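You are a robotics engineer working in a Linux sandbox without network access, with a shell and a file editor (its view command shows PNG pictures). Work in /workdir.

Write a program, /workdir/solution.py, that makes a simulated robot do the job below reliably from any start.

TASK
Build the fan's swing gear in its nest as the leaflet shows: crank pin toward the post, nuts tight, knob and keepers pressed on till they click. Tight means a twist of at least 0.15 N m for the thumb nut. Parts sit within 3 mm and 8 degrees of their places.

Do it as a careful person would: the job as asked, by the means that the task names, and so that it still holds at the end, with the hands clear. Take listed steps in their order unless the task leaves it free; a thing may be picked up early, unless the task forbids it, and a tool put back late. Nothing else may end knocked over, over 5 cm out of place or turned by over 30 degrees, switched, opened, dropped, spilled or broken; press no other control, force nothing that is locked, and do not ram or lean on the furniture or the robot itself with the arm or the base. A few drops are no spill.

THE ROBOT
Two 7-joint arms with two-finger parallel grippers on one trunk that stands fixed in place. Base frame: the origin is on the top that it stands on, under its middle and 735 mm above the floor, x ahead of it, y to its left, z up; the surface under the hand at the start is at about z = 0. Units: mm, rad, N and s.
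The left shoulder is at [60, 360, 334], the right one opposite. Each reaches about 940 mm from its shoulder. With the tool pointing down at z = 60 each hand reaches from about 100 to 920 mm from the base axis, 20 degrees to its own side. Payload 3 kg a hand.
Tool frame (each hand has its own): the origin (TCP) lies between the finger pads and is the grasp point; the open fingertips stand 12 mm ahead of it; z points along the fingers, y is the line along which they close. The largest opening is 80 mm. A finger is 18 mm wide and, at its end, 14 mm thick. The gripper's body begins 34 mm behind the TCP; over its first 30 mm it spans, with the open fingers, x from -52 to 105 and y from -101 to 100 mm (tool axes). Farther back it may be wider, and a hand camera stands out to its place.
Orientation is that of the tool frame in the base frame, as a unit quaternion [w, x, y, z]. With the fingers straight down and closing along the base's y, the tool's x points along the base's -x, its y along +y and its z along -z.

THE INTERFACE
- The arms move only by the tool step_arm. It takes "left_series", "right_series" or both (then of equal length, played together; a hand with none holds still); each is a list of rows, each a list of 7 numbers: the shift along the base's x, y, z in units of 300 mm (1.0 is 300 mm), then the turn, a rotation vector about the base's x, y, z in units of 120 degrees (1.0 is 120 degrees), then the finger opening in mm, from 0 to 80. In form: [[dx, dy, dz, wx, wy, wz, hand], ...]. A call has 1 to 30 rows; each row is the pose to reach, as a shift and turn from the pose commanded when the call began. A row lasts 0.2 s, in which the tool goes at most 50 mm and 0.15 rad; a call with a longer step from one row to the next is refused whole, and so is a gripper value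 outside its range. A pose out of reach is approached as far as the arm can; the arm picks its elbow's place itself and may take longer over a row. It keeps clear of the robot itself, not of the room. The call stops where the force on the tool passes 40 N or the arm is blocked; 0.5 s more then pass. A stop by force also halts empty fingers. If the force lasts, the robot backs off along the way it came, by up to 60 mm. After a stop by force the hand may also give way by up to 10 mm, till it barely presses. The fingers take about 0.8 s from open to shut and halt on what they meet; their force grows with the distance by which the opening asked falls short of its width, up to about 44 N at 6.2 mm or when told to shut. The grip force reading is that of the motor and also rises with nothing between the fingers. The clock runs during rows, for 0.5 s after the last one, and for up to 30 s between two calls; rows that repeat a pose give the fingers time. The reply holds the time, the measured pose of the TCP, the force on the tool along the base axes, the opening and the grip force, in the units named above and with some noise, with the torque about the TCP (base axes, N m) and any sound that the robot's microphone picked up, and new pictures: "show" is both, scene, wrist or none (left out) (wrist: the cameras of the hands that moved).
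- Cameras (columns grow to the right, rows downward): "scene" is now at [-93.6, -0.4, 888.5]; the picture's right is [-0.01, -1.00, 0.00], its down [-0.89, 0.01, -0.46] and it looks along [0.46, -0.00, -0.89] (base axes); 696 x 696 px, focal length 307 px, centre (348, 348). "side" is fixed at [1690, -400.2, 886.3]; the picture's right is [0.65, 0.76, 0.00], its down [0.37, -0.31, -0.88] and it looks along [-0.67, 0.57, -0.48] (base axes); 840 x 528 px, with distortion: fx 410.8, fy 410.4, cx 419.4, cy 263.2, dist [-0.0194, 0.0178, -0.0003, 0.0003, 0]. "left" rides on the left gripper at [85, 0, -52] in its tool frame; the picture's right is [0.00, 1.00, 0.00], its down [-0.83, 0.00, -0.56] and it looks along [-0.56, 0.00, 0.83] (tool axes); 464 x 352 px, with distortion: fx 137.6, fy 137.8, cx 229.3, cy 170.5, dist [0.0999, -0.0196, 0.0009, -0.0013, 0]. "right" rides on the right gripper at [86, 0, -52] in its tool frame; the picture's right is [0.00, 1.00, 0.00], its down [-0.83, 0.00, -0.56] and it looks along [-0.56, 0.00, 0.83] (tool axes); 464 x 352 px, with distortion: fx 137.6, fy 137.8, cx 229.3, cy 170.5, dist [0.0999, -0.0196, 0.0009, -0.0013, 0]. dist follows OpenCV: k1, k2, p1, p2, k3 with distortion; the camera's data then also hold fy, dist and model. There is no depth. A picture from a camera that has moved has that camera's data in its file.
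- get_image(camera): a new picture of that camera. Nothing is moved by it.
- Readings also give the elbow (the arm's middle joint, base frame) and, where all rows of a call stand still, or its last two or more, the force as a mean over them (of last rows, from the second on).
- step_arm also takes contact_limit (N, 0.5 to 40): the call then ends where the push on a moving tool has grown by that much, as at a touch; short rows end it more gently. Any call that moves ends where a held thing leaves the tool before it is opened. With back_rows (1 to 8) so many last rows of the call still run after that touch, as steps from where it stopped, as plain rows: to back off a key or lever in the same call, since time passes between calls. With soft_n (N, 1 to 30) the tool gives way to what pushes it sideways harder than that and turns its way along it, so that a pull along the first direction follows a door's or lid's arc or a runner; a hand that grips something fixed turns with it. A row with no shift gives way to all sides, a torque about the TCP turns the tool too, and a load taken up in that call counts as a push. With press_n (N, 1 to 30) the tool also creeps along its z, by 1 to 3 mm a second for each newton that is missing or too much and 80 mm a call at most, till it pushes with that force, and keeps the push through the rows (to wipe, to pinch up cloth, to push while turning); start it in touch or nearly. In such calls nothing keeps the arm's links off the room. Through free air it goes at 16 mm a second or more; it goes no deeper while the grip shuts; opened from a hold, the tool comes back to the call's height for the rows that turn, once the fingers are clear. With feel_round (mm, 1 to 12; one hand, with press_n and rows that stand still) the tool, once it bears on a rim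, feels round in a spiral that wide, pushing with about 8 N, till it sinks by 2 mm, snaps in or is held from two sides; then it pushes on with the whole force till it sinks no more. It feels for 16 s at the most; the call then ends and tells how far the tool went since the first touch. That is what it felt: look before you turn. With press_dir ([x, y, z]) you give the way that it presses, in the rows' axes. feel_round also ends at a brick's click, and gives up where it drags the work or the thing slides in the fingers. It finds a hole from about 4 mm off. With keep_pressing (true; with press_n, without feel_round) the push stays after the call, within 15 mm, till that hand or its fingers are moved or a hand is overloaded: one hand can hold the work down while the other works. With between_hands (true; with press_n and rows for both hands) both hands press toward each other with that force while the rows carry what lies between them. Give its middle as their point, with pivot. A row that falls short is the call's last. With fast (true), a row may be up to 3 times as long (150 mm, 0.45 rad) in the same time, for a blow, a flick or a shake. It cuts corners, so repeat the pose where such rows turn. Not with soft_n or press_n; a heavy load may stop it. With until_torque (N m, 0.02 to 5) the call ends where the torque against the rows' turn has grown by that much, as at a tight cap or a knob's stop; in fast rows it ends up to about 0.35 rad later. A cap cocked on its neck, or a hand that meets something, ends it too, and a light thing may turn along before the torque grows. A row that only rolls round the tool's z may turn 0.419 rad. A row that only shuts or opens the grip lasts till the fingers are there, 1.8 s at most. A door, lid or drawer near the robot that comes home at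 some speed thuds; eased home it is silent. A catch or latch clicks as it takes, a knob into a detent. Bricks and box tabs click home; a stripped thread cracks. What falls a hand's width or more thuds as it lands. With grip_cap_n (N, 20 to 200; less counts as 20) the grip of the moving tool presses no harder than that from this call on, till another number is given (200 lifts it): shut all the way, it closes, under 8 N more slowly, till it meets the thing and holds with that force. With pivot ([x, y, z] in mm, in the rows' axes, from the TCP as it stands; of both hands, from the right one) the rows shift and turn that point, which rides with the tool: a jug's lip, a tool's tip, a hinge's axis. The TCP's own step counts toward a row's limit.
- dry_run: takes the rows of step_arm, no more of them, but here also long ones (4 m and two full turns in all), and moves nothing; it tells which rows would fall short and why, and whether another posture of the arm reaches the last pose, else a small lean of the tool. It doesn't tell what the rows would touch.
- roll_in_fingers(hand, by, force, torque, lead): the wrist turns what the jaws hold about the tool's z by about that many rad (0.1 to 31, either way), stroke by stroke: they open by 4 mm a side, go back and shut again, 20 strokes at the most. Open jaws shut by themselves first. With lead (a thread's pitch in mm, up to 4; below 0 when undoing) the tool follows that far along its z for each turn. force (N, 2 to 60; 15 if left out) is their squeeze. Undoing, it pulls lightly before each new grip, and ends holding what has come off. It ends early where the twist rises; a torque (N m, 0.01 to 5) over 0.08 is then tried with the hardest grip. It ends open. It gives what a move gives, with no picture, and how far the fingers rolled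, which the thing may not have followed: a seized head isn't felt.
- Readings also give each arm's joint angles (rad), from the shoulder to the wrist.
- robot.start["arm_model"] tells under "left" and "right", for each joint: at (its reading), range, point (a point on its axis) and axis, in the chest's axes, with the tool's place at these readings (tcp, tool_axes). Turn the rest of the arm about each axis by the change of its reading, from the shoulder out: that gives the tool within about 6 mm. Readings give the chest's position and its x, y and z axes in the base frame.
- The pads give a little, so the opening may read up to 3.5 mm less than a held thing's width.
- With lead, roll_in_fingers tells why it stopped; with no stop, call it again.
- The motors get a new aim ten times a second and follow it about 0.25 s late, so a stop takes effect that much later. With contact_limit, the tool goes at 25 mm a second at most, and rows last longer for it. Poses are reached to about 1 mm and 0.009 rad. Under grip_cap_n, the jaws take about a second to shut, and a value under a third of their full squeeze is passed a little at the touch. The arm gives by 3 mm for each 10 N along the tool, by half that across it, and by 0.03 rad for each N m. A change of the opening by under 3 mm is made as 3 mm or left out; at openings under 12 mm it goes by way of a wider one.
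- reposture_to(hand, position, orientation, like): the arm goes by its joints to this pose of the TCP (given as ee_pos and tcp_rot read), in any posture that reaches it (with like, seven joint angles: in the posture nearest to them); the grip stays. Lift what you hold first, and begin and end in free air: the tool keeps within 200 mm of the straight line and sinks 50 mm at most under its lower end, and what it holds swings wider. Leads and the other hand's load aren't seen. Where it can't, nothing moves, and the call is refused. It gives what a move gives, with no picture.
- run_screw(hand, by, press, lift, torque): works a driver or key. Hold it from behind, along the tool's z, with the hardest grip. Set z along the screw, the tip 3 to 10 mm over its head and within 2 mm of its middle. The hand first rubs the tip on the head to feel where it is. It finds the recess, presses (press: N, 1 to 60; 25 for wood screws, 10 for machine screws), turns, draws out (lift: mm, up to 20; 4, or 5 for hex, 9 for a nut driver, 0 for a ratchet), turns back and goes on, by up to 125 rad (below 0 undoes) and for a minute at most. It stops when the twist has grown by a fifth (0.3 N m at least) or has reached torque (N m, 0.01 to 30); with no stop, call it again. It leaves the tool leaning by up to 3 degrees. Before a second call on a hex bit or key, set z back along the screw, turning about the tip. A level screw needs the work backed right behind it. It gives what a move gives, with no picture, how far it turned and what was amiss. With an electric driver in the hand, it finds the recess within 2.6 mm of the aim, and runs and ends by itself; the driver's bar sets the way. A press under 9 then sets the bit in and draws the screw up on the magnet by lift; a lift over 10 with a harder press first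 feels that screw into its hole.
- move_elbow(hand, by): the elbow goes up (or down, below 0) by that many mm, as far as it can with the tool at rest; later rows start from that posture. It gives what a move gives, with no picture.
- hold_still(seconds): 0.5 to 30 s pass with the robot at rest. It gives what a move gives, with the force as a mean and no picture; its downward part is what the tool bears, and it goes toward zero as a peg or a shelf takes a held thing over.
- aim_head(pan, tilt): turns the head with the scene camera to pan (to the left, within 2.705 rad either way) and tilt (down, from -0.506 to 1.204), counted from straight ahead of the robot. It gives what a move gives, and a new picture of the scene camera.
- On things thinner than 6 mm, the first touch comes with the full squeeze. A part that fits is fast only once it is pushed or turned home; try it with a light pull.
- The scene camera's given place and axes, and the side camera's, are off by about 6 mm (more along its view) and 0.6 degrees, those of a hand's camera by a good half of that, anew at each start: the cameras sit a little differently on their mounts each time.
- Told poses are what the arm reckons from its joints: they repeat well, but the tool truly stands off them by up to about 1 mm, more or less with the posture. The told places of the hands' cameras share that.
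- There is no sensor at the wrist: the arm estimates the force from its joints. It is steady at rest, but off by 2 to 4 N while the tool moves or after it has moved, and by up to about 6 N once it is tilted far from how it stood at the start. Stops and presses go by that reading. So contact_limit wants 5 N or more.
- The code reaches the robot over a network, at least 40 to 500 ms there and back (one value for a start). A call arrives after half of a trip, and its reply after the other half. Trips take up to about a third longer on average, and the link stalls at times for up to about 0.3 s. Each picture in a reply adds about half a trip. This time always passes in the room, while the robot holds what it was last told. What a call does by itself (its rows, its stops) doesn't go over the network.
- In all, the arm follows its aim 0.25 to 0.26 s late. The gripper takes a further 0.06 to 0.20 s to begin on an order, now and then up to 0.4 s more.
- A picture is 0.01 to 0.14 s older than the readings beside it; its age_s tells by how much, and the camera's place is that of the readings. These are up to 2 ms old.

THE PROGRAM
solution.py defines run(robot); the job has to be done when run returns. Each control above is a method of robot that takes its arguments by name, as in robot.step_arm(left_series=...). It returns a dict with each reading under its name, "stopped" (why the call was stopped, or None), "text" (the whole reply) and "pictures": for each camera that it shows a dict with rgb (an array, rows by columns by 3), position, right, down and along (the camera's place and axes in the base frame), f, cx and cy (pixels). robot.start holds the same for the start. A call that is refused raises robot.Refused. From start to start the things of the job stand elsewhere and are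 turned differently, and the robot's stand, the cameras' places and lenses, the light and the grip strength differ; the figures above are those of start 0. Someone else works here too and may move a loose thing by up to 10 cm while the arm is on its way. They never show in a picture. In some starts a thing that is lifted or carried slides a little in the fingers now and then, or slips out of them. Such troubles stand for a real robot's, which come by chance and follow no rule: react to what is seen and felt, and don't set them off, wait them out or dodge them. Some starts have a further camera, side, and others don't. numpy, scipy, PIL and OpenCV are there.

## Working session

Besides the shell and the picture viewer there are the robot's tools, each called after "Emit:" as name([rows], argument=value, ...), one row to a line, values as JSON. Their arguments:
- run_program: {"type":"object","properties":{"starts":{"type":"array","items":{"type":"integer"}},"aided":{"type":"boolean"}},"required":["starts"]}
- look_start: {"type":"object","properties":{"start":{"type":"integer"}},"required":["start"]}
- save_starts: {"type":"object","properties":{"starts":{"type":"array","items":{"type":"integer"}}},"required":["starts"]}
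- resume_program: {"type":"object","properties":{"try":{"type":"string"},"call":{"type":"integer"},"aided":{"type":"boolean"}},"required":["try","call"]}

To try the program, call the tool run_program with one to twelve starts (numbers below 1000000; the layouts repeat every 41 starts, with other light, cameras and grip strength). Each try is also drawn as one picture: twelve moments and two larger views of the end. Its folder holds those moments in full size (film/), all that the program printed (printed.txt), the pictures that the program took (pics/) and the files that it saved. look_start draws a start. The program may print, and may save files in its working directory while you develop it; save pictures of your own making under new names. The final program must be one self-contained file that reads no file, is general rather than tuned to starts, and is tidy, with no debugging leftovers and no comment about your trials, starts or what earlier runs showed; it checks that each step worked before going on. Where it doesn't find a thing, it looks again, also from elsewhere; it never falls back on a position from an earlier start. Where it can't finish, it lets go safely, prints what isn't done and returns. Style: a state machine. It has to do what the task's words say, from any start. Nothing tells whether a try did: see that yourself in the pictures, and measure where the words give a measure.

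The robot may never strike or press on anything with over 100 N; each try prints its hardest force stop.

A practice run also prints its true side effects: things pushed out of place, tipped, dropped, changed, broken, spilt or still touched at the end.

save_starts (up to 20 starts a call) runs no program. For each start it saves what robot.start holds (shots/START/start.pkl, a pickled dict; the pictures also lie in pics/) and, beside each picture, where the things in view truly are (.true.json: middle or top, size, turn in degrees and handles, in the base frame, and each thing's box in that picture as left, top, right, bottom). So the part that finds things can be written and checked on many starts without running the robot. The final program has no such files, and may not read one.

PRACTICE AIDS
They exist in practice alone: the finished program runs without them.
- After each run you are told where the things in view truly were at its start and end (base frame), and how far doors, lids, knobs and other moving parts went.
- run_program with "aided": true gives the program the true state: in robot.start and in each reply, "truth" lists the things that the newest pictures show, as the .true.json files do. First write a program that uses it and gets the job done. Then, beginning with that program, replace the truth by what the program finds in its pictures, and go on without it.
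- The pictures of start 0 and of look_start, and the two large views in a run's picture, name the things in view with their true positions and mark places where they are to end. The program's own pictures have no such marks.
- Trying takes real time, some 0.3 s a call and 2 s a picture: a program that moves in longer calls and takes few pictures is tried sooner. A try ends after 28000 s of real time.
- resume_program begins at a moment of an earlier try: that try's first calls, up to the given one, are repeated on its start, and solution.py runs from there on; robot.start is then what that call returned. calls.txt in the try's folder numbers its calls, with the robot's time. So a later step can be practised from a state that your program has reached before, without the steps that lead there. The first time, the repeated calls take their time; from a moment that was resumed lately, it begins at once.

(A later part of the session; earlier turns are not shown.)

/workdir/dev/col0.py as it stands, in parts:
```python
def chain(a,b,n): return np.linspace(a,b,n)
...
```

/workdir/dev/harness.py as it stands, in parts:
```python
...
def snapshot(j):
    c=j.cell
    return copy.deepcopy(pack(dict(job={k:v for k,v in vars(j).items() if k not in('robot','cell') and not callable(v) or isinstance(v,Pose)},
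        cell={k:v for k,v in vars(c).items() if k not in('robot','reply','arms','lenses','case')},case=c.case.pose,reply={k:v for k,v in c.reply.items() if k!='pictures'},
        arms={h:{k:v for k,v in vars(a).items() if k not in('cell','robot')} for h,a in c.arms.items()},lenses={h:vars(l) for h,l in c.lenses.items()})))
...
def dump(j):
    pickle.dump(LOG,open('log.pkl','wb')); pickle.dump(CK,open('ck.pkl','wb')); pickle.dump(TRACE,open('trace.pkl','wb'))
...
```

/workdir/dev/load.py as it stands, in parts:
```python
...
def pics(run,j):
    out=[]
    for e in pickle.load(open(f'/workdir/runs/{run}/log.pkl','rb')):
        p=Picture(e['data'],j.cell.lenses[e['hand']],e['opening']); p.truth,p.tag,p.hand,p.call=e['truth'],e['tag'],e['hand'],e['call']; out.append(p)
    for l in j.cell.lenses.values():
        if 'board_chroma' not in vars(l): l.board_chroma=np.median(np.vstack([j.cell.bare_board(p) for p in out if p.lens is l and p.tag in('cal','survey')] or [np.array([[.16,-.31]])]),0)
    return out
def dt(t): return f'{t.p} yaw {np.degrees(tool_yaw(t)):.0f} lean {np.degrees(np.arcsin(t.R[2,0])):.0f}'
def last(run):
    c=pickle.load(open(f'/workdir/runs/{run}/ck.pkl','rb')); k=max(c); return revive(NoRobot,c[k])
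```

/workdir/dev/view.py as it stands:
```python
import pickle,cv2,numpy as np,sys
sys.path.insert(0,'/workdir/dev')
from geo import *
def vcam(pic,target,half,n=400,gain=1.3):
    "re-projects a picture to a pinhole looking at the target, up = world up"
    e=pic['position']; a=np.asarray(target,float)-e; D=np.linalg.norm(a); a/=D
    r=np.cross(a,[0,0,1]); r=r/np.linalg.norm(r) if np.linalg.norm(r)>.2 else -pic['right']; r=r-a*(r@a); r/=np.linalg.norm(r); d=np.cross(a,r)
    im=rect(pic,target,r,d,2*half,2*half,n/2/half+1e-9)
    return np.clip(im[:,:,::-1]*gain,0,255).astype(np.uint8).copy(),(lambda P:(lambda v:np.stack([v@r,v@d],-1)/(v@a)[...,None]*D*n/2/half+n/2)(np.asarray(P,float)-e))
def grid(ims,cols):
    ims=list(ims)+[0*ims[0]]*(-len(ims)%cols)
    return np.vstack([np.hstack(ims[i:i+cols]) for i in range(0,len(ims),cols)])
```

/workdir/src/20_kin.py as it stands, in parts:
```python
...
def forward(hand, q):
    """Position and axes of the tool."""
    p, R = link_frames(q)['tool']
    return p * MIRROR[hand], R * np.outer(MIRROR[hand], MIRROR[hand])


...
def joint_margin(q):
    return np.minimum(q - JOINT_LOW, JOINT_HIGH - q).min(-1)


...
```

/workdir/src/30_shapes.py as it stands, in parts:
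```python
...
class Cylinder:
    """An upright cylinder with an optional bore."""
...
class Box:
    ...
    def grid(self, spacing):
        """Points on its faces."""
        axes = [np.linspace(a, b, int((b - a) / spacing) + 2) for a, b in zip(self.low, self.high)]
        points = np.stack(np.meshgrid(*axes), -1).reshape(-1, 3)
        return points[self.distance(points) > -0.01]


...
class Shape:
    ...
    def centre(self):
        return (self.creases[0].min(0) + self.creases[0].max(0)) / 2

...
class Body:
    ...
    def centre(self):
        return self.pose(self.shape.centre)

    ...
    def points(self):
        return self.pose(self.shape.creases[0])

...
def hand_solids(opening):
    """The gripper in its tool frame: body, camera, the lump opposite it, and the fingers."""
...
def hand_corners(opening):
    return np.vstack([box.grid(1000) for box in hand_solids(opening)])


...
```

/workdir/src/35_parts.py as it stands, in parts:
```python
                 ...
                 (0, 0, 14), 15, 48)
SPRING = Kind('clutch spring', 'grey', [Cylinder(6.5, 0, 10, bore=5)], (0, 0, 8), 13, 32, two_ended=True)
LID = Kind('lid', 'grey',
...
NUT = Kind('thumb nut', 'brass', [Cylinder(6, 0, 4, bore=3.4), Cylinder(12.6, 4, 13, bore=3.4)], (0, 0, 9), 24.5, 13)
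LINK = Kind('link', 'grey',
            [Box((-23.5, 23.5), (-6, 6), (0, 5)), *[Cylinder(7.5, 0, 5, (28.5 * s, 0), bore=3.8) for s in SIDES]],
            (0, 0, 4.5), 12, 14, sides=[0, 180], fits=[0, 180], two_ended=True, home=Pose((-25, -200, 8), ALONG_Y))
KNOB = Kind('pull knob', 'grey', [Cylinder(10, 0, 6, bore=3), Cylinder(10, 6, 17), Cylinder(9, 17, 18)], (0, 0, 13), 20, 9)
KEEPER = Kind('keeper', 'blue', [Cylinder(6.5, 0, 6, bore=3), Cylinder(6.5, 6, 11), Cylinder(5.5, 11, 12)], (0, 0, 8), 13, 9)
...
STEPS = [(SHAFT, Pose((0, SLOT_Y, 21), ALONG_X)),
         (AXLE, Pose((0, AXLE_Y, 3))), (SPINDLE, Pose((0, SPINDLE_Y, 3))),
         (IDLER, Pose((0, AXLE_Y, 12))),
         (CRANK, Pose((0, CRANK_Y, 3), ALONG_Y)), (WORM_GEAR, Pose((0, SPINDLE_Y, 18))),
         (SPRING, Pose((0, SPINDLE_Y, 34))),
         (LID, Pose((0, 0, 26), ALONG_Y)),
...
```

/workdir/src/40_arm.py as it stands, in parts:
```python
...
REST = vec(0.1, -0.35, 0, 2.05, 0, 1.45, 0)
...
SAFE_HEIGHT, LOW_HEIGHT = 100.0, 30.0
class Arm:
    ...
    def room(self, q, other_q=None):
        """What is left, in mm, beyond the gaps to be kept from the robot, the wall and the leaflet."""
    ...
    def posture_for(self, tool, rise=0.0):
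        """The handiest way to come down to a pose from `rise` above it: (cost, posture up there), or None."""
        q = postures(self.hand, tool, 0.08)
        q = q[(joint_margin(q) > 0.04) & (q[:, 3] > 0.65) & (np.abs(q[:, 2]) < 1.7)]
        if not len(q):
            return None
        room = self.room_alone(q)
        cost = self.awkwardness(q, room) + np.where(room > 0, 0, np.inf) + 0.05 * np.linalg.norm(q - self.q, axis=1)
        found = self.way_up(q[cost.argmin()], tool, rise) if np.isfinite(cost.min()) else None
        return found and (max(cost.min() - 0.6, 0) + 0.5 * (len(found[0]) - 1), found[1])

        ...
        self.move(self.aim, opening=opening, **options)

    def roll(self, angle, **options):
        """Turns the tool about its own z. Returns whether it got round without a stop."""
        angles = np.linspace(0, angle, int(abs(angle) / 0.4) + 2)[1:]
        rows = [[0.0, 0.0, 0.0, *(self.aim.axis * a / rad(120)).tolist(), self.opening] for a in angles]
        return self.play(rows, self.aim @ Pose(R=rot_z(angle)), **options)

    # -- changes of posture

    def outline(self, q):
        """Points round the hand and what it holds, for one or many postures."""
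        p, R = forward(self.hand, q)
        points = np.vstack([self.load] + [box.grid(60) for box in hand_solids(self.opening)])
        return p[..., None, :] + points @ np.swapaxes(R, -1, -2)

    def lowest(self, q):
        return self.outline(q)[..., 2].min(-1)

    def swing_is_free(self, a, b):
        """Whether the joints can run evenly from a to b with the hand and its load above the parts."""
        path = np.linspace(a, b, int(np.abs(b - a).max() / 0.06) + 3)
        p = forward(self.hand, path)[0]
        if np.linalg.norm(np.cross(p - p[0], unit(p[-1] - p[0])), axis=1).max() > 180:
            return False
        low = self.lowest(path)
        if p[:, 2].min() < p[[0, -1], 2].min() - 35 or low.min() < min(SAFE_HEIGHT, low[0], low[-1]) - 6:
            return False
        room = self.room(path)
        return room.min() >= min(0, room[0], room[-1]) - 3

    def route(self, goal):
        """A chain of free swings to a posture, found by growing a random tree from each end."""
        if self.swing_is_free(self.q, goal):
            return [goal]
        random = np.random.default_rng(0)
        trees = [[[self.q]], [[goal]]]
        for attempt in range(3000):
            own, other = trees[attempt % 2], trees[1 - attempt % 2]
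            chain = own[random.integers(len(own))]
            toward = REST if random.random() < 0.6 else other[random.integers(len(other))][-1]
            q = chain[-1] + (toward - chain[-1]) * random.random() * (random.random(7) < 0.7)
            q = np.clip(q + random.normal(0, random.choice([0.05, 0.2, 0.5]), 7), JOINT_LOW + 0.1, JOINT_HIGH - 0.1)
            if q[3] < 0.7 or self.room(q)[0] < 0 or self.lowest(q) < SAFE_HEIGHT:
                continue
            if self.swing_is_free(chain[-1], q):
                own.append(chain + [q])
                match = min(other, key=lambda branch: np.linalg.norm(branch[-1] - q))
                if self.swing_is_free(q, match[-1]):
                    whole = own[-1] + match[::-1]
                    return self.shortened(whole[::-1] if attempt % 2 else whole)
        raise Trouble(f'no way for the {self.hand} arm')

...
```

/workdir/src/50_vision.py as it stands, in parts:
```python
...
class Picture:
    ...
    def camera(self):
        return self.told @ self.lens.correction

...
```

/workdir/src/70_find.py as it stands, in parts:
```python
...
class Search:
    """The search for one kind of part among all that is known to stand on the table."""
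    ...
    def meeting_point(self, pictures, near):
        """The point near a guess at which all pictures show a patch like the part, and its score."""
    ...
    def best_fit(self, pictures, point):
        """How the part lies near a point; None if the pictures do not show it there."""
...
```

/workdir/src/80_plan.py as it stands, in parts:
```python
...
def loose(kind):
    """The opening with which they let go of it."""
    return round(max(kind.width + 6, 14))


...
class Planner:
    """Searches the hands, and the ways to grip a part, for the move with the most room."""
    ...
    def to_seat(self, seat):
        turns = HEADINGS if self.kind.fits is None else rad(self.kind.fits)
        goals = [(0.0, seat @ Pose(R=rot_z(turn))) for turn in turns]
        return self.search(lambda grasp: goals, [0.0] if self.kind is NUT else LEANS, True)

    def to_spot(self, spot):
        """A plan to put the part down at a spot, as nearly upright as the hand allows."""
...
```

View /tmp/sB.png

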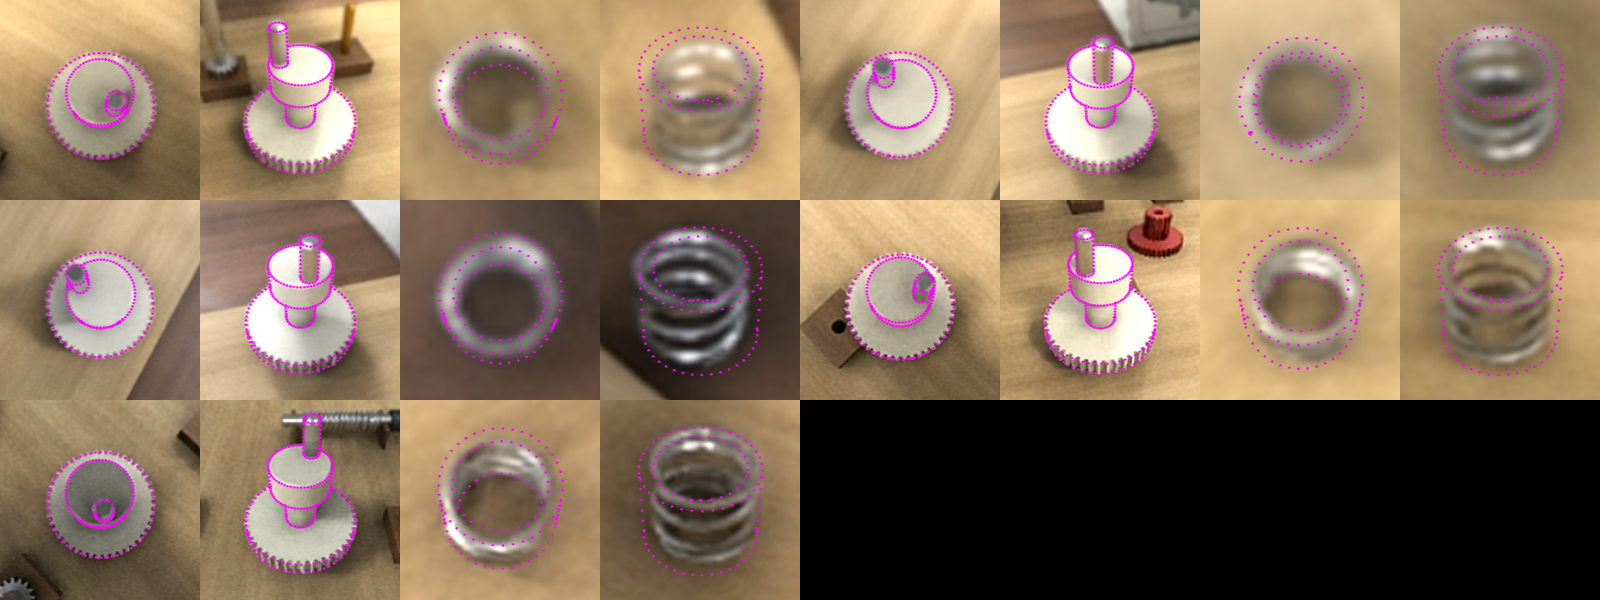

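```bash
cd /workdir; cut -c1-110 runs/020_start13/dev.txt | head -14; cat > dev/tr.py <<'E'
import pickle,sys,numpy as np
np.set_printoptions(precision=2,suppress=True,linewidth=200)
T=pickle.load(open(f'/workdir/runs/{sys.argv[1]}/trace.pkl','rb')); a,b=int(sys.argv[2]),int(sys.argv[3]); t0=0
for n,name,k,r in T:
    if isinstance(r,str):
        if a<=n<=b: print(n,name,k.get('hand'),np.array(k.get('position',0)),r[:150])
        continue
    t=r.get('time_s',t0); h=k.get('hand') or ('left' if 'left_series' in k else 'right')
    if a<=n<=b:
        o={x:y for x,y in k.items() if x not in('hand','position','orientation','like','left_series','right_series')}
        ex=[l[:220] for l in r.get('text','').split('\n') if not l.startswith(('time_s','left_','right_','chest','head','truth','picture')) and l and name!='get_image']
        print(n,'%.1f +%.1f'%(t,t-t0),name[:6],h[0],len(k.get(h+'_series',[])),o,*([np.array(r[h+'_ee_pos']).round(1),np.array(r[h+'_joint angles']),r[h+'_grip_width'],np.array(r[h+'_ft_force']).round(0)] if h+'_ee_pos' in r else []),*ex)
    t0=t
E
python3 dev/tr.py 020_start1 76 112
```

```text
case True [360.28  47.7   12.  ] -0.1287250568767212
support 0.821284294128418 [360.12  50.15  12.19] -0.028112946840935918 [(array([ 3.07, -1.95,  0.13]), array([
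surveyed 66.4
idler axle [270.28 370.2   31.49] [-27.97  -6.97  83.06] [ 62.39 -16.71  60.42] 89.0 0.8110691609999998
idler gear [337. 334.  23.] [ -9.87 -37.53  79.13] [85.58  0.23 82.03] 110.1 0.9147293350000005
clutch spindle [270.24 300.2   43.69] [-16.05 -14.6  105.38] [ 76.42 -20.6   74.64] 128.6 0.7376303120000003
crank gear [415. 276.  44.] [-16.01 -15.99 109.18] [ 77.89 -20.    75.36] 148.9 0.7753183930000009
worm gear [482. 242.  20.] [ 11.71  21.06 115.98] [-74.33 -42.78  80.77] 165.3 0.9737681180000006
worm shaft [294.7  220.18  26.19] [-25.25  -6.44 128.29] [ 65.85 -66.84  89.99] 177.9 0.7295380520000005
thumb nut [ 202. -147.   19.] [ -6.87  -6.26 118.08] [32.79 56.15 59.76] 195.6 1.3446817370000002
link [ 335.02 -149.85   22.69] [-23.99   0.08 115.49] [ 42.68 -73.86  81.21] 214.0 0.7330436410000001
thumb nut [ 176. -231.    7.] [-17.09 -15.89 115.68] [49.37 45.73 65.82] 243.6 1.6865392800000016
lid [ 490. -237.   23.] [-31.94   2.67 170.89] [-28.89 119.94 121.71] 255.9 2.060138188
clutch spring [ 290. -282.   17.] [-18.9   22.65  89.32] [55.33 11.07 55.04] 271.7 0.7207746579999998
76 169.2 +7.9 repost r 0 {} [ 601.  -323.   438.5] [ 0.4  -0.31 -0.27  2.28 -0.48  0.72  0.79] 80.0 [-1.  1.  2.]
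77 171.4 +2.2 repost r 0 {} [356.7 103.6 112. ] [ 1.04  0.36 -0.04  2.22  0.03  0.56  1.24] 80.0 [-1.  0.  1.]
78 172.8 +1.4 step_a r 3 {} [357.2 103.6  92.7] [ 1.04  0.41 -0.04  2.22  0.03  0.52  1.24] 80.0 [-2.  2.  3.] right joints allow a turn about the tool's z of: [1.396, -5.585]
79 172.8 +0.0 get_im r 0 {'camera': 'right'}
80 174.4 +1.6 step_a r 1 {} [357.1 103.8 112.6] [ 1.04  0.36 -0.04  2.22  0.03  0.56  1.24] 80.0 [ 1. -0. -1.] right joints allow a turn about the tool's z of: [1.396, -5.585]
81 179.1 +4.7 repost r 0 {} [ 576.7 -237.8  431.9] [ 0.24 -0.34 -0.04  2.35  0.33  0.65 -1.56] 80.0 [-0.  2. -0.]
82 181.2 +2.1 repost r 0 {} [286.5 132.9 119. ] [ 0.78  0.33  0.33  2.32  1.2   0.45 -2.12] 80.0 [ 0. -0. -1.]
83 181.2 +0.0 get_im r 0 {'camera': 'right'}
84 184.6 +3.4 repost r 0 {} [465.4  86.4 111.6] [ 0.79  0.48  0.05  2.02 -0.03  0.65 -1.24] 80.0 [-1. -1.  2.]
85 186.2 +1.6 step_a r 4 {} [465.2  86.2  75.4] [ 0.78  0.56  0.05  2.01 -0.04  0.58 -1.24] 80.0 [ 1.  2. -0.] right joints allow a turn about the tool's z of: [4.014, -2.967]
86 186.2 +0.0 get_im r 0 {'camera': 'right'}
87 188.3 +2.1 step_a r 2 {} [464.7  86.2 111.8] [ 0.78  0.48  0.06  2.02 -0.04  0.64 -1.24] 80.0 [0. 2. 2.] right joints allow a turn about the tool's z of: [4.014, -2.967]
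88 190.9 +2.6 repost r 0 {} [ 603.7 -250.6  588.8] [ 0.24 -0.37 -0.04  2.07 -0.    0.74 -0.06] 80.0 [-1.  2.  1.]
89 194.4 +3.5 repost r 0 {} [511.6  28.1 119. ] [ 1.36  0.51 -0.69  2.22 -1.01  0.14  1.79] 80.0 [-1.  1.  3.]
90 195.5 +1.1 step_a r 2 {} [511.8  28.3 114.9] [ 1.36  0.52 -0.69  2.22 -1.01  0.13  1.8 ] 80.0 [-0.  1.  2.] right joints allow a turn about the tool's z of: [1.92, -5.585]
91 195.5 +0.0 get_im r 0 {'camera': 'right'}
92 197.7 +2.2 step_a r 1 {} [511.9  28.  118.7] [ 1.36  0.51 -0.69  2.22 -1.01  0.14  1.79] 80.0 [ 2. -0.  0.] right joints allow a turn about the tool's z of: [1.92, -5.585]
93 204.0 +6.3 repost r 0 {} [167.6 -69.2 113.3] [ 0.9   0.16  0.47  2.55  2.75 -0.37 -2.2 ] 80.0 [ 2. -0.  1.]
94 205.4 +1.4 step_a r 3 {} [ 143.7 -134.1   97.8] [ 0.93  0.04  0.49  2.78  2.73 -0.24 -2.11] 80.0 [-0.  2.  1.] right joints allow a turn about the tool's z of: [4.363, -1.571]
95 206.8 +1.4 step_a r 3 {} [ 143.8 -134.1   68.1] [ 1.48  0.13  0.09  2.85  2.29 -0.13 -1.52] 80.0 [1. 0. 1.] right joints allow a turn about the tool's z of: [4.189, -2.618]
96 206.8 +0.0 get_im r 0 {'camera': 'right'}
97 209.1 +2.3 step_a r 2 {} [ 143.3 -134.2  108.7] [ 0.89  0.01  0.49  2.76  2.85 -0.28 -2.27] 80.0 [ 1. -0. -0.] right hand out of reach, approached as far as the arm can: row 2 (row 2: joint 5 at its end (1 is at the shoulder); short by 5.0 mm and 0.0 rad) right joints allow a turn about the tool's z of: [4.363, -1.396]
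98 212.2 +3.1 step_a r 1 {} [ 143.8 -133.9  112.1] [-0.27  0.18  1.81  2.85  2.3  -0.36 -1.59] 80.0 [0. 1. 2.] right joints allow a turn about the tool's z of: [4.189, -2.443]
99 215.0 +2.8 repost r 0 {} [ 395.4 -101.4  177.7] [-0.73 -0.35  1.63  2.56  2.58  0.   -0.29] 80.0 [-1. -0.  2.]
100 219.4 +4.4 repost r 0 {} [532.6 -53.5 977. ] [ 0.48 -0.15  0.07  1.41 -0.02  0.14 -0.07] 80.0 [-2.  1.  0.]
101 222.7 +3.3 repost r 0 {} [ 315.2 -203.   803.7] [ 0.51 -0.55  0.02  1.4   0.02  1.9  -0.02] 80.0 [-1.  1.  0.]
102 225.2 +2.5 repost l 0 {} [669.  219.8 508.5] [ 0.48 -0.11 -0.18  1.95 -0.53  0.77  0.27] 80.0 [ 1. -1. -1.]
103 228.1 +2.9 repost l 0 {} [ 284.4 -289.8  114.1] [ 1.29  0.65 -0.04  1.75 -0.05  0.64  0.51] 80.0 [-1.  1.  1.]
104 230.0 +1.9 step_a l 5 {} [ 284.3 -290.3   67.7] [ 1.28  0.74 -0.04  1.73 -0.05  0.57  0.52] 80.0 [-1. -0.  1.] left joints allow a turn about the tool's z of: [4.712, -1.92]
105 230.0 +0.0 get_im r 0 {'camera': 'left'}
106 231.9 +1.9 step_a l 2 {} [ 284.2 -290.5  112.5] [ 1.28  0.65 -0.04  1.74 -0.06  0.64  0.51] 80.0 [-2.  1. -0.] left joints allow a turn about the tool's z of: [4.712, -1.92]
107 236.4 +4.5 repost l 0 {} [608.2 176.7 462.1] [ 0.57 -0.17 -0.26  2.05  0.14  0.89 -1.53] 80.0 [-1. -1.  0.]
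108 239.2 +2.8 repost l 0 {} [ 200.2 -267.5  119.9] [ 1.24  0.56  0.    1.89  0.92  0.79 -2.07] 80.0 [-3.  1.  4.]
109 241.6 +2.4 step_a l 4 {} [ 199.2 -267.3   80.2] [ 1.23  0.64  0.03  1.87  0.95  0.74 -2.12] 80.0 [-3.  2.  2.] left joints allow a turn about the tool's z of: [2.618, -4.189]
110 241.6 +0.0 get_im r 0 {'camera': 'left'}
111 243.3 +1.7 step_a l 2 {} [ 199.5 -267.7  119.5] [ 1.23  0.56  0.02  1.89  0.9   0.78 -2.06] 80.0 [-2.  1.  3.] left joints allow a turn about the tool's z of: [2.793, -4.189]
112 247.3 +4.0 repost l 0 {} [709.4 279.8 544.7] [ 0.48  0.02 -0.27  1.7  -0.53  0.97  0.17] 80.0 [ 0. -2.  0.]
```

```bash
cd /workdir && python3 - <<'E'
s=open('src/35_parts.py').read()
s=s.replace("[Cylinder(6.5, 0, 10, bore=5)], (0, 0, 8), 13, 32","[Cylinder(6.1, 0, 9.7, bore=4.7)], (0, 0, 8), 12.5, 32")
open('src/35_parts.py','w').write(s)
s=open('src/40_arm.py').read()
s=s.replace('''        """A chain of free swings to a posture, found by growing a random tree from each end."""
        if self.swing_is_free(self.q, goal):
            return [goal]
        random = np.random.default_rng(0)
        trees''','''        """A chain of free swings to a posture, with as small a detour as can be found."""
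        if self.swing_is_free(self.q, goal):
            return [goal]
        random = np.random.default_rng(0)
        for size in np.linspace(0.1, 0.8, 150):
            q = self.q + (goal - self.q) * random.uniform(0.25, 0.75)
            q = q + size * ((REST - q) * random.random(7) + random.normal(0, 0.15, 7))
            if self.is_free(q) and self.swing_is_free(self.q, q) and self.swing_is_free(q, goal):
                return [q, goal]
        return self.long_route(goal, random)

    def long_route(self, goal, random):
        """A chain of free swings, found by growing a random tree from each end."""
        trees''')
s=s.replace('''            if q[3] < 0.7 or self.room(q)[0] < 0 or self.lowest(q) < SAFE_HEIGHT:
                continue
            if self.swing_is_free(chain[-1], q):''','''            if self.is_free(q) and self.swing_is_free(chain[-1], q):''')
s=s.replace('''    def swing_is_free(self''','''    def is_free(self, q):
        return q[3] > 0.7 and joint_margin(q) > 0.05 and self.lowest(q) >= SAFE_HEIGHT and self.room(q)[0] >= 0

    def swing_is_free(self''')
s=s.replace("points = np.vstack([self.load] + [box.grid(60) for box in hand_solids(self.opening)])","points = np.vstack([self.load, hand_corners(self.opening)])")
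s=s.replace("+ 0.05 * np.linalg.norm(q - self.q, axis=1)","+ 0.12 * np.linalg.norm(q - self.q, axis=1)")
a=s.index("    def roll(self"); b=s.index("    # -- changes of posture")
s=s[:a]+s[b:]
open('src/40_arm.py','w').write(s)
E
cat > /tmp/r.py <<'E'
exec(open('/workdir/dev/load.py').read())
for run in ('020_start1','020_start9'):
    j=last(run); c=j.cell; T=[x for x in pickle.load(open(f'/workdir/runs/{run}/trace.pkl','rb')) if not isinstance(x[3],str)]
    out=[]; i=0
    while i<len(T):
        if T[i][1]=='reposture_to' and i>0:
            h=T[i][2]['hand']; k=i
            while k+1<len(T) and T[k+1][1]=='reposture_to' and T[k+1][2]['hand']==h: k+=1
            prev=[x for x in T[:i] if 'time_s' in x[3] and 'left_ee_pos' in x[3]]
            if prev and k>i:
                c.reply=prev[-1][3]; a=c.arms[h]; t=time.time(); r=a.route(np.array(T[k][2]['like']))
                out.append(f"{[round(x[2]['position'][2]) for x in T[i:k]]}->{[round(forward(h,q)[0][2]) for q in r[:-1]]} {time.time()-t:.1f}s")
            i=k
        i+=1
    print(run,*out,sep='\n  ')
E
python3 /tmp/r.py
cat > /tmp/p.py <<'E'
exec(open('/workdir/dev/load.py').read())
F={}
for s,xy in ((1,(201,-479)),(3,(192,-261)),(9,(140,-106)),(9,(231,-384)),(15,(178,-288))):
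    run=f'020_start{s}'; j=last(run); c=j.cell; P=[p for p in pics(run,j) if p.tag=='inspect thumb nut']
    part=min(c.loose,key=lambda p:np.linalg.norm(p.centre[:2]-xy)); pp=sorted(P,key=lambda p:np.linalg.norm(p.camera.p[:2]-xy))[:2]
    c.loose.remove(part); se=Search(c,NUT); f=se.best_fit(pp,se.meeting_point(pp,part.centre)[1]); part.pose=f.pose
    c.loose=[p for p in c.loose if p.kind in(NUT,LINK,KNOB,KEEPER)]+[part]; F[s,xy]=snapshot(j)
    t=time.time(); pl=Planner(c,part,[]); f=pl.to_seat(c.board@STEPS[8][1])
    if not f: f=pl.to_spot(c.board((-90,-110,0)))
    print(s,part.centre,part.pose.axis,part.points[:,2].min(),'%.1fs'%(time.time()-t),f and ('%.2f'%f[0],f[1].to_seat,f[1].hand,dt(part.pose@f[1].grasp),dt(f[1].goal@f[1].grasp),f[1].goal.axis))
pickle.dump(F,open('/tmp/nuts.pkl','wb'))
E
python3 /tmp/p.py
```

```text
020_start1
  [152]->[132] 0.0s
  [148]->[521] 0.0s
  [473]->[457] 0.0s
  [576]->[143] 0.0s
  [282, 251]->[238] 0.1s
  [363]->[139] 0.0s
  [533]->[476] 0.0s
  [472]->[135] 0.0s
  [529]->[136] 0.0s
  [539]->[151] 0.0s
  [502]->[135] 0.0s
  [489]->[148] 0.0s
  [439]->[185] 0.0s
  [432]->[133] 0.0s
  [589]->[154] 0.0s
  [178, 977]->[491] 0.0s
  [509]->[468] 0.0s
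  [462]->[135] 0.0s
  [544]->[142] 0.0s
  [555]->[150] 0.0s
  [718]->[147] 0.0s
  [503]->[143] 0.0s
  [154]->[145] 0.0s
  [244]->[148] 0.0s
  [585]->[153] 0.0s
  [623]->[146] 0.0s
  [617]->[608] 0.0s
  [338, 516]->[497] 0.0s
  [371]->[313] 0.1s
020_start9
  [410]->[127] 0.0s
  [843]->[526] 0.0s
  [424]->[124] 0.0s
  [416]->[438] 0.0s
  [412]->[571] 0.0s
  [570]->[485] 0.0s
  [521]->[156] 0.0s
  [153]->[144] 0.0s
  [168]->[143] 0.0s
  [177]->[138] 0.0s
  [486]->[154] 0.0s
  [533]->[133] 0.0s
  [543]->[148] 0.0s
  [490]->[136] 0.0s
  [450]->[156] 0.0s
  [739]->[159] 0.0s
  [305]->[136] 0.0s
  [354]->[144] 0.0s
  [312]->[141] 0.0s
  [351]->[143] 0.0s
  [152]->[145] 0.0s
  [359]->[149] 0.0s
  [156]->[136] 0.0s
  [565]->[500] 0.0s
  [498]->[141] 0.0s
  [584]->[146] 0.0s
  [531]->[154] 0.0s
1 [ 201.59 -479.31    9.17] [-0.01 -0.51  0.86] 0.5274114059997661 2.3s ('5.24', False, 'right', '[ 201.48 -484.27   16.05] yaw -90 lean 38', '[ 270.66 -159.4    26.54] yaw 60 lean 7', array([-0., -0.,  1.]))
3 [ 192.03 -261.14   12.51] [-0.83  0.01  0.55] 0.6190520023976092 2.7s ('8.19', False, 'left', '[ 189.25 -259.49   22.21] yaw -173 lean 3', '[270.04 -63.58  30.2 ] yaw 90 lean -30', array([0.  , 0.38, 0.92]))
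9 [ 140.69 -106.08    9.87] [-0.52  0.05  0.85] 1.1355517310756786 1.8s ('4.19', False, 'left', '[ 139.16 -105.66   20.49] yaw -2 lean -2', '[220.79 -64.3   28.42] yaw -90 lean 30', array([-0., -0.,  1.]))
9 [ 232.2  -382.75   13.41] [ 0.05 -1.   -0.06] 0.41975821764979315 3.2s None
15 [ 179.5  -288.47   12.91] [-0.99  0.   -0.13] -0.44107391813542485 3.3s ('14.98', False, 'left', '[ 179.31 -288.49   18.13] yaw 180 lean -22', '[ 269.77 -209.72   29.26] yaw -60 lean -30', array([ 0.5 , -0.87,  0.  ]))
```

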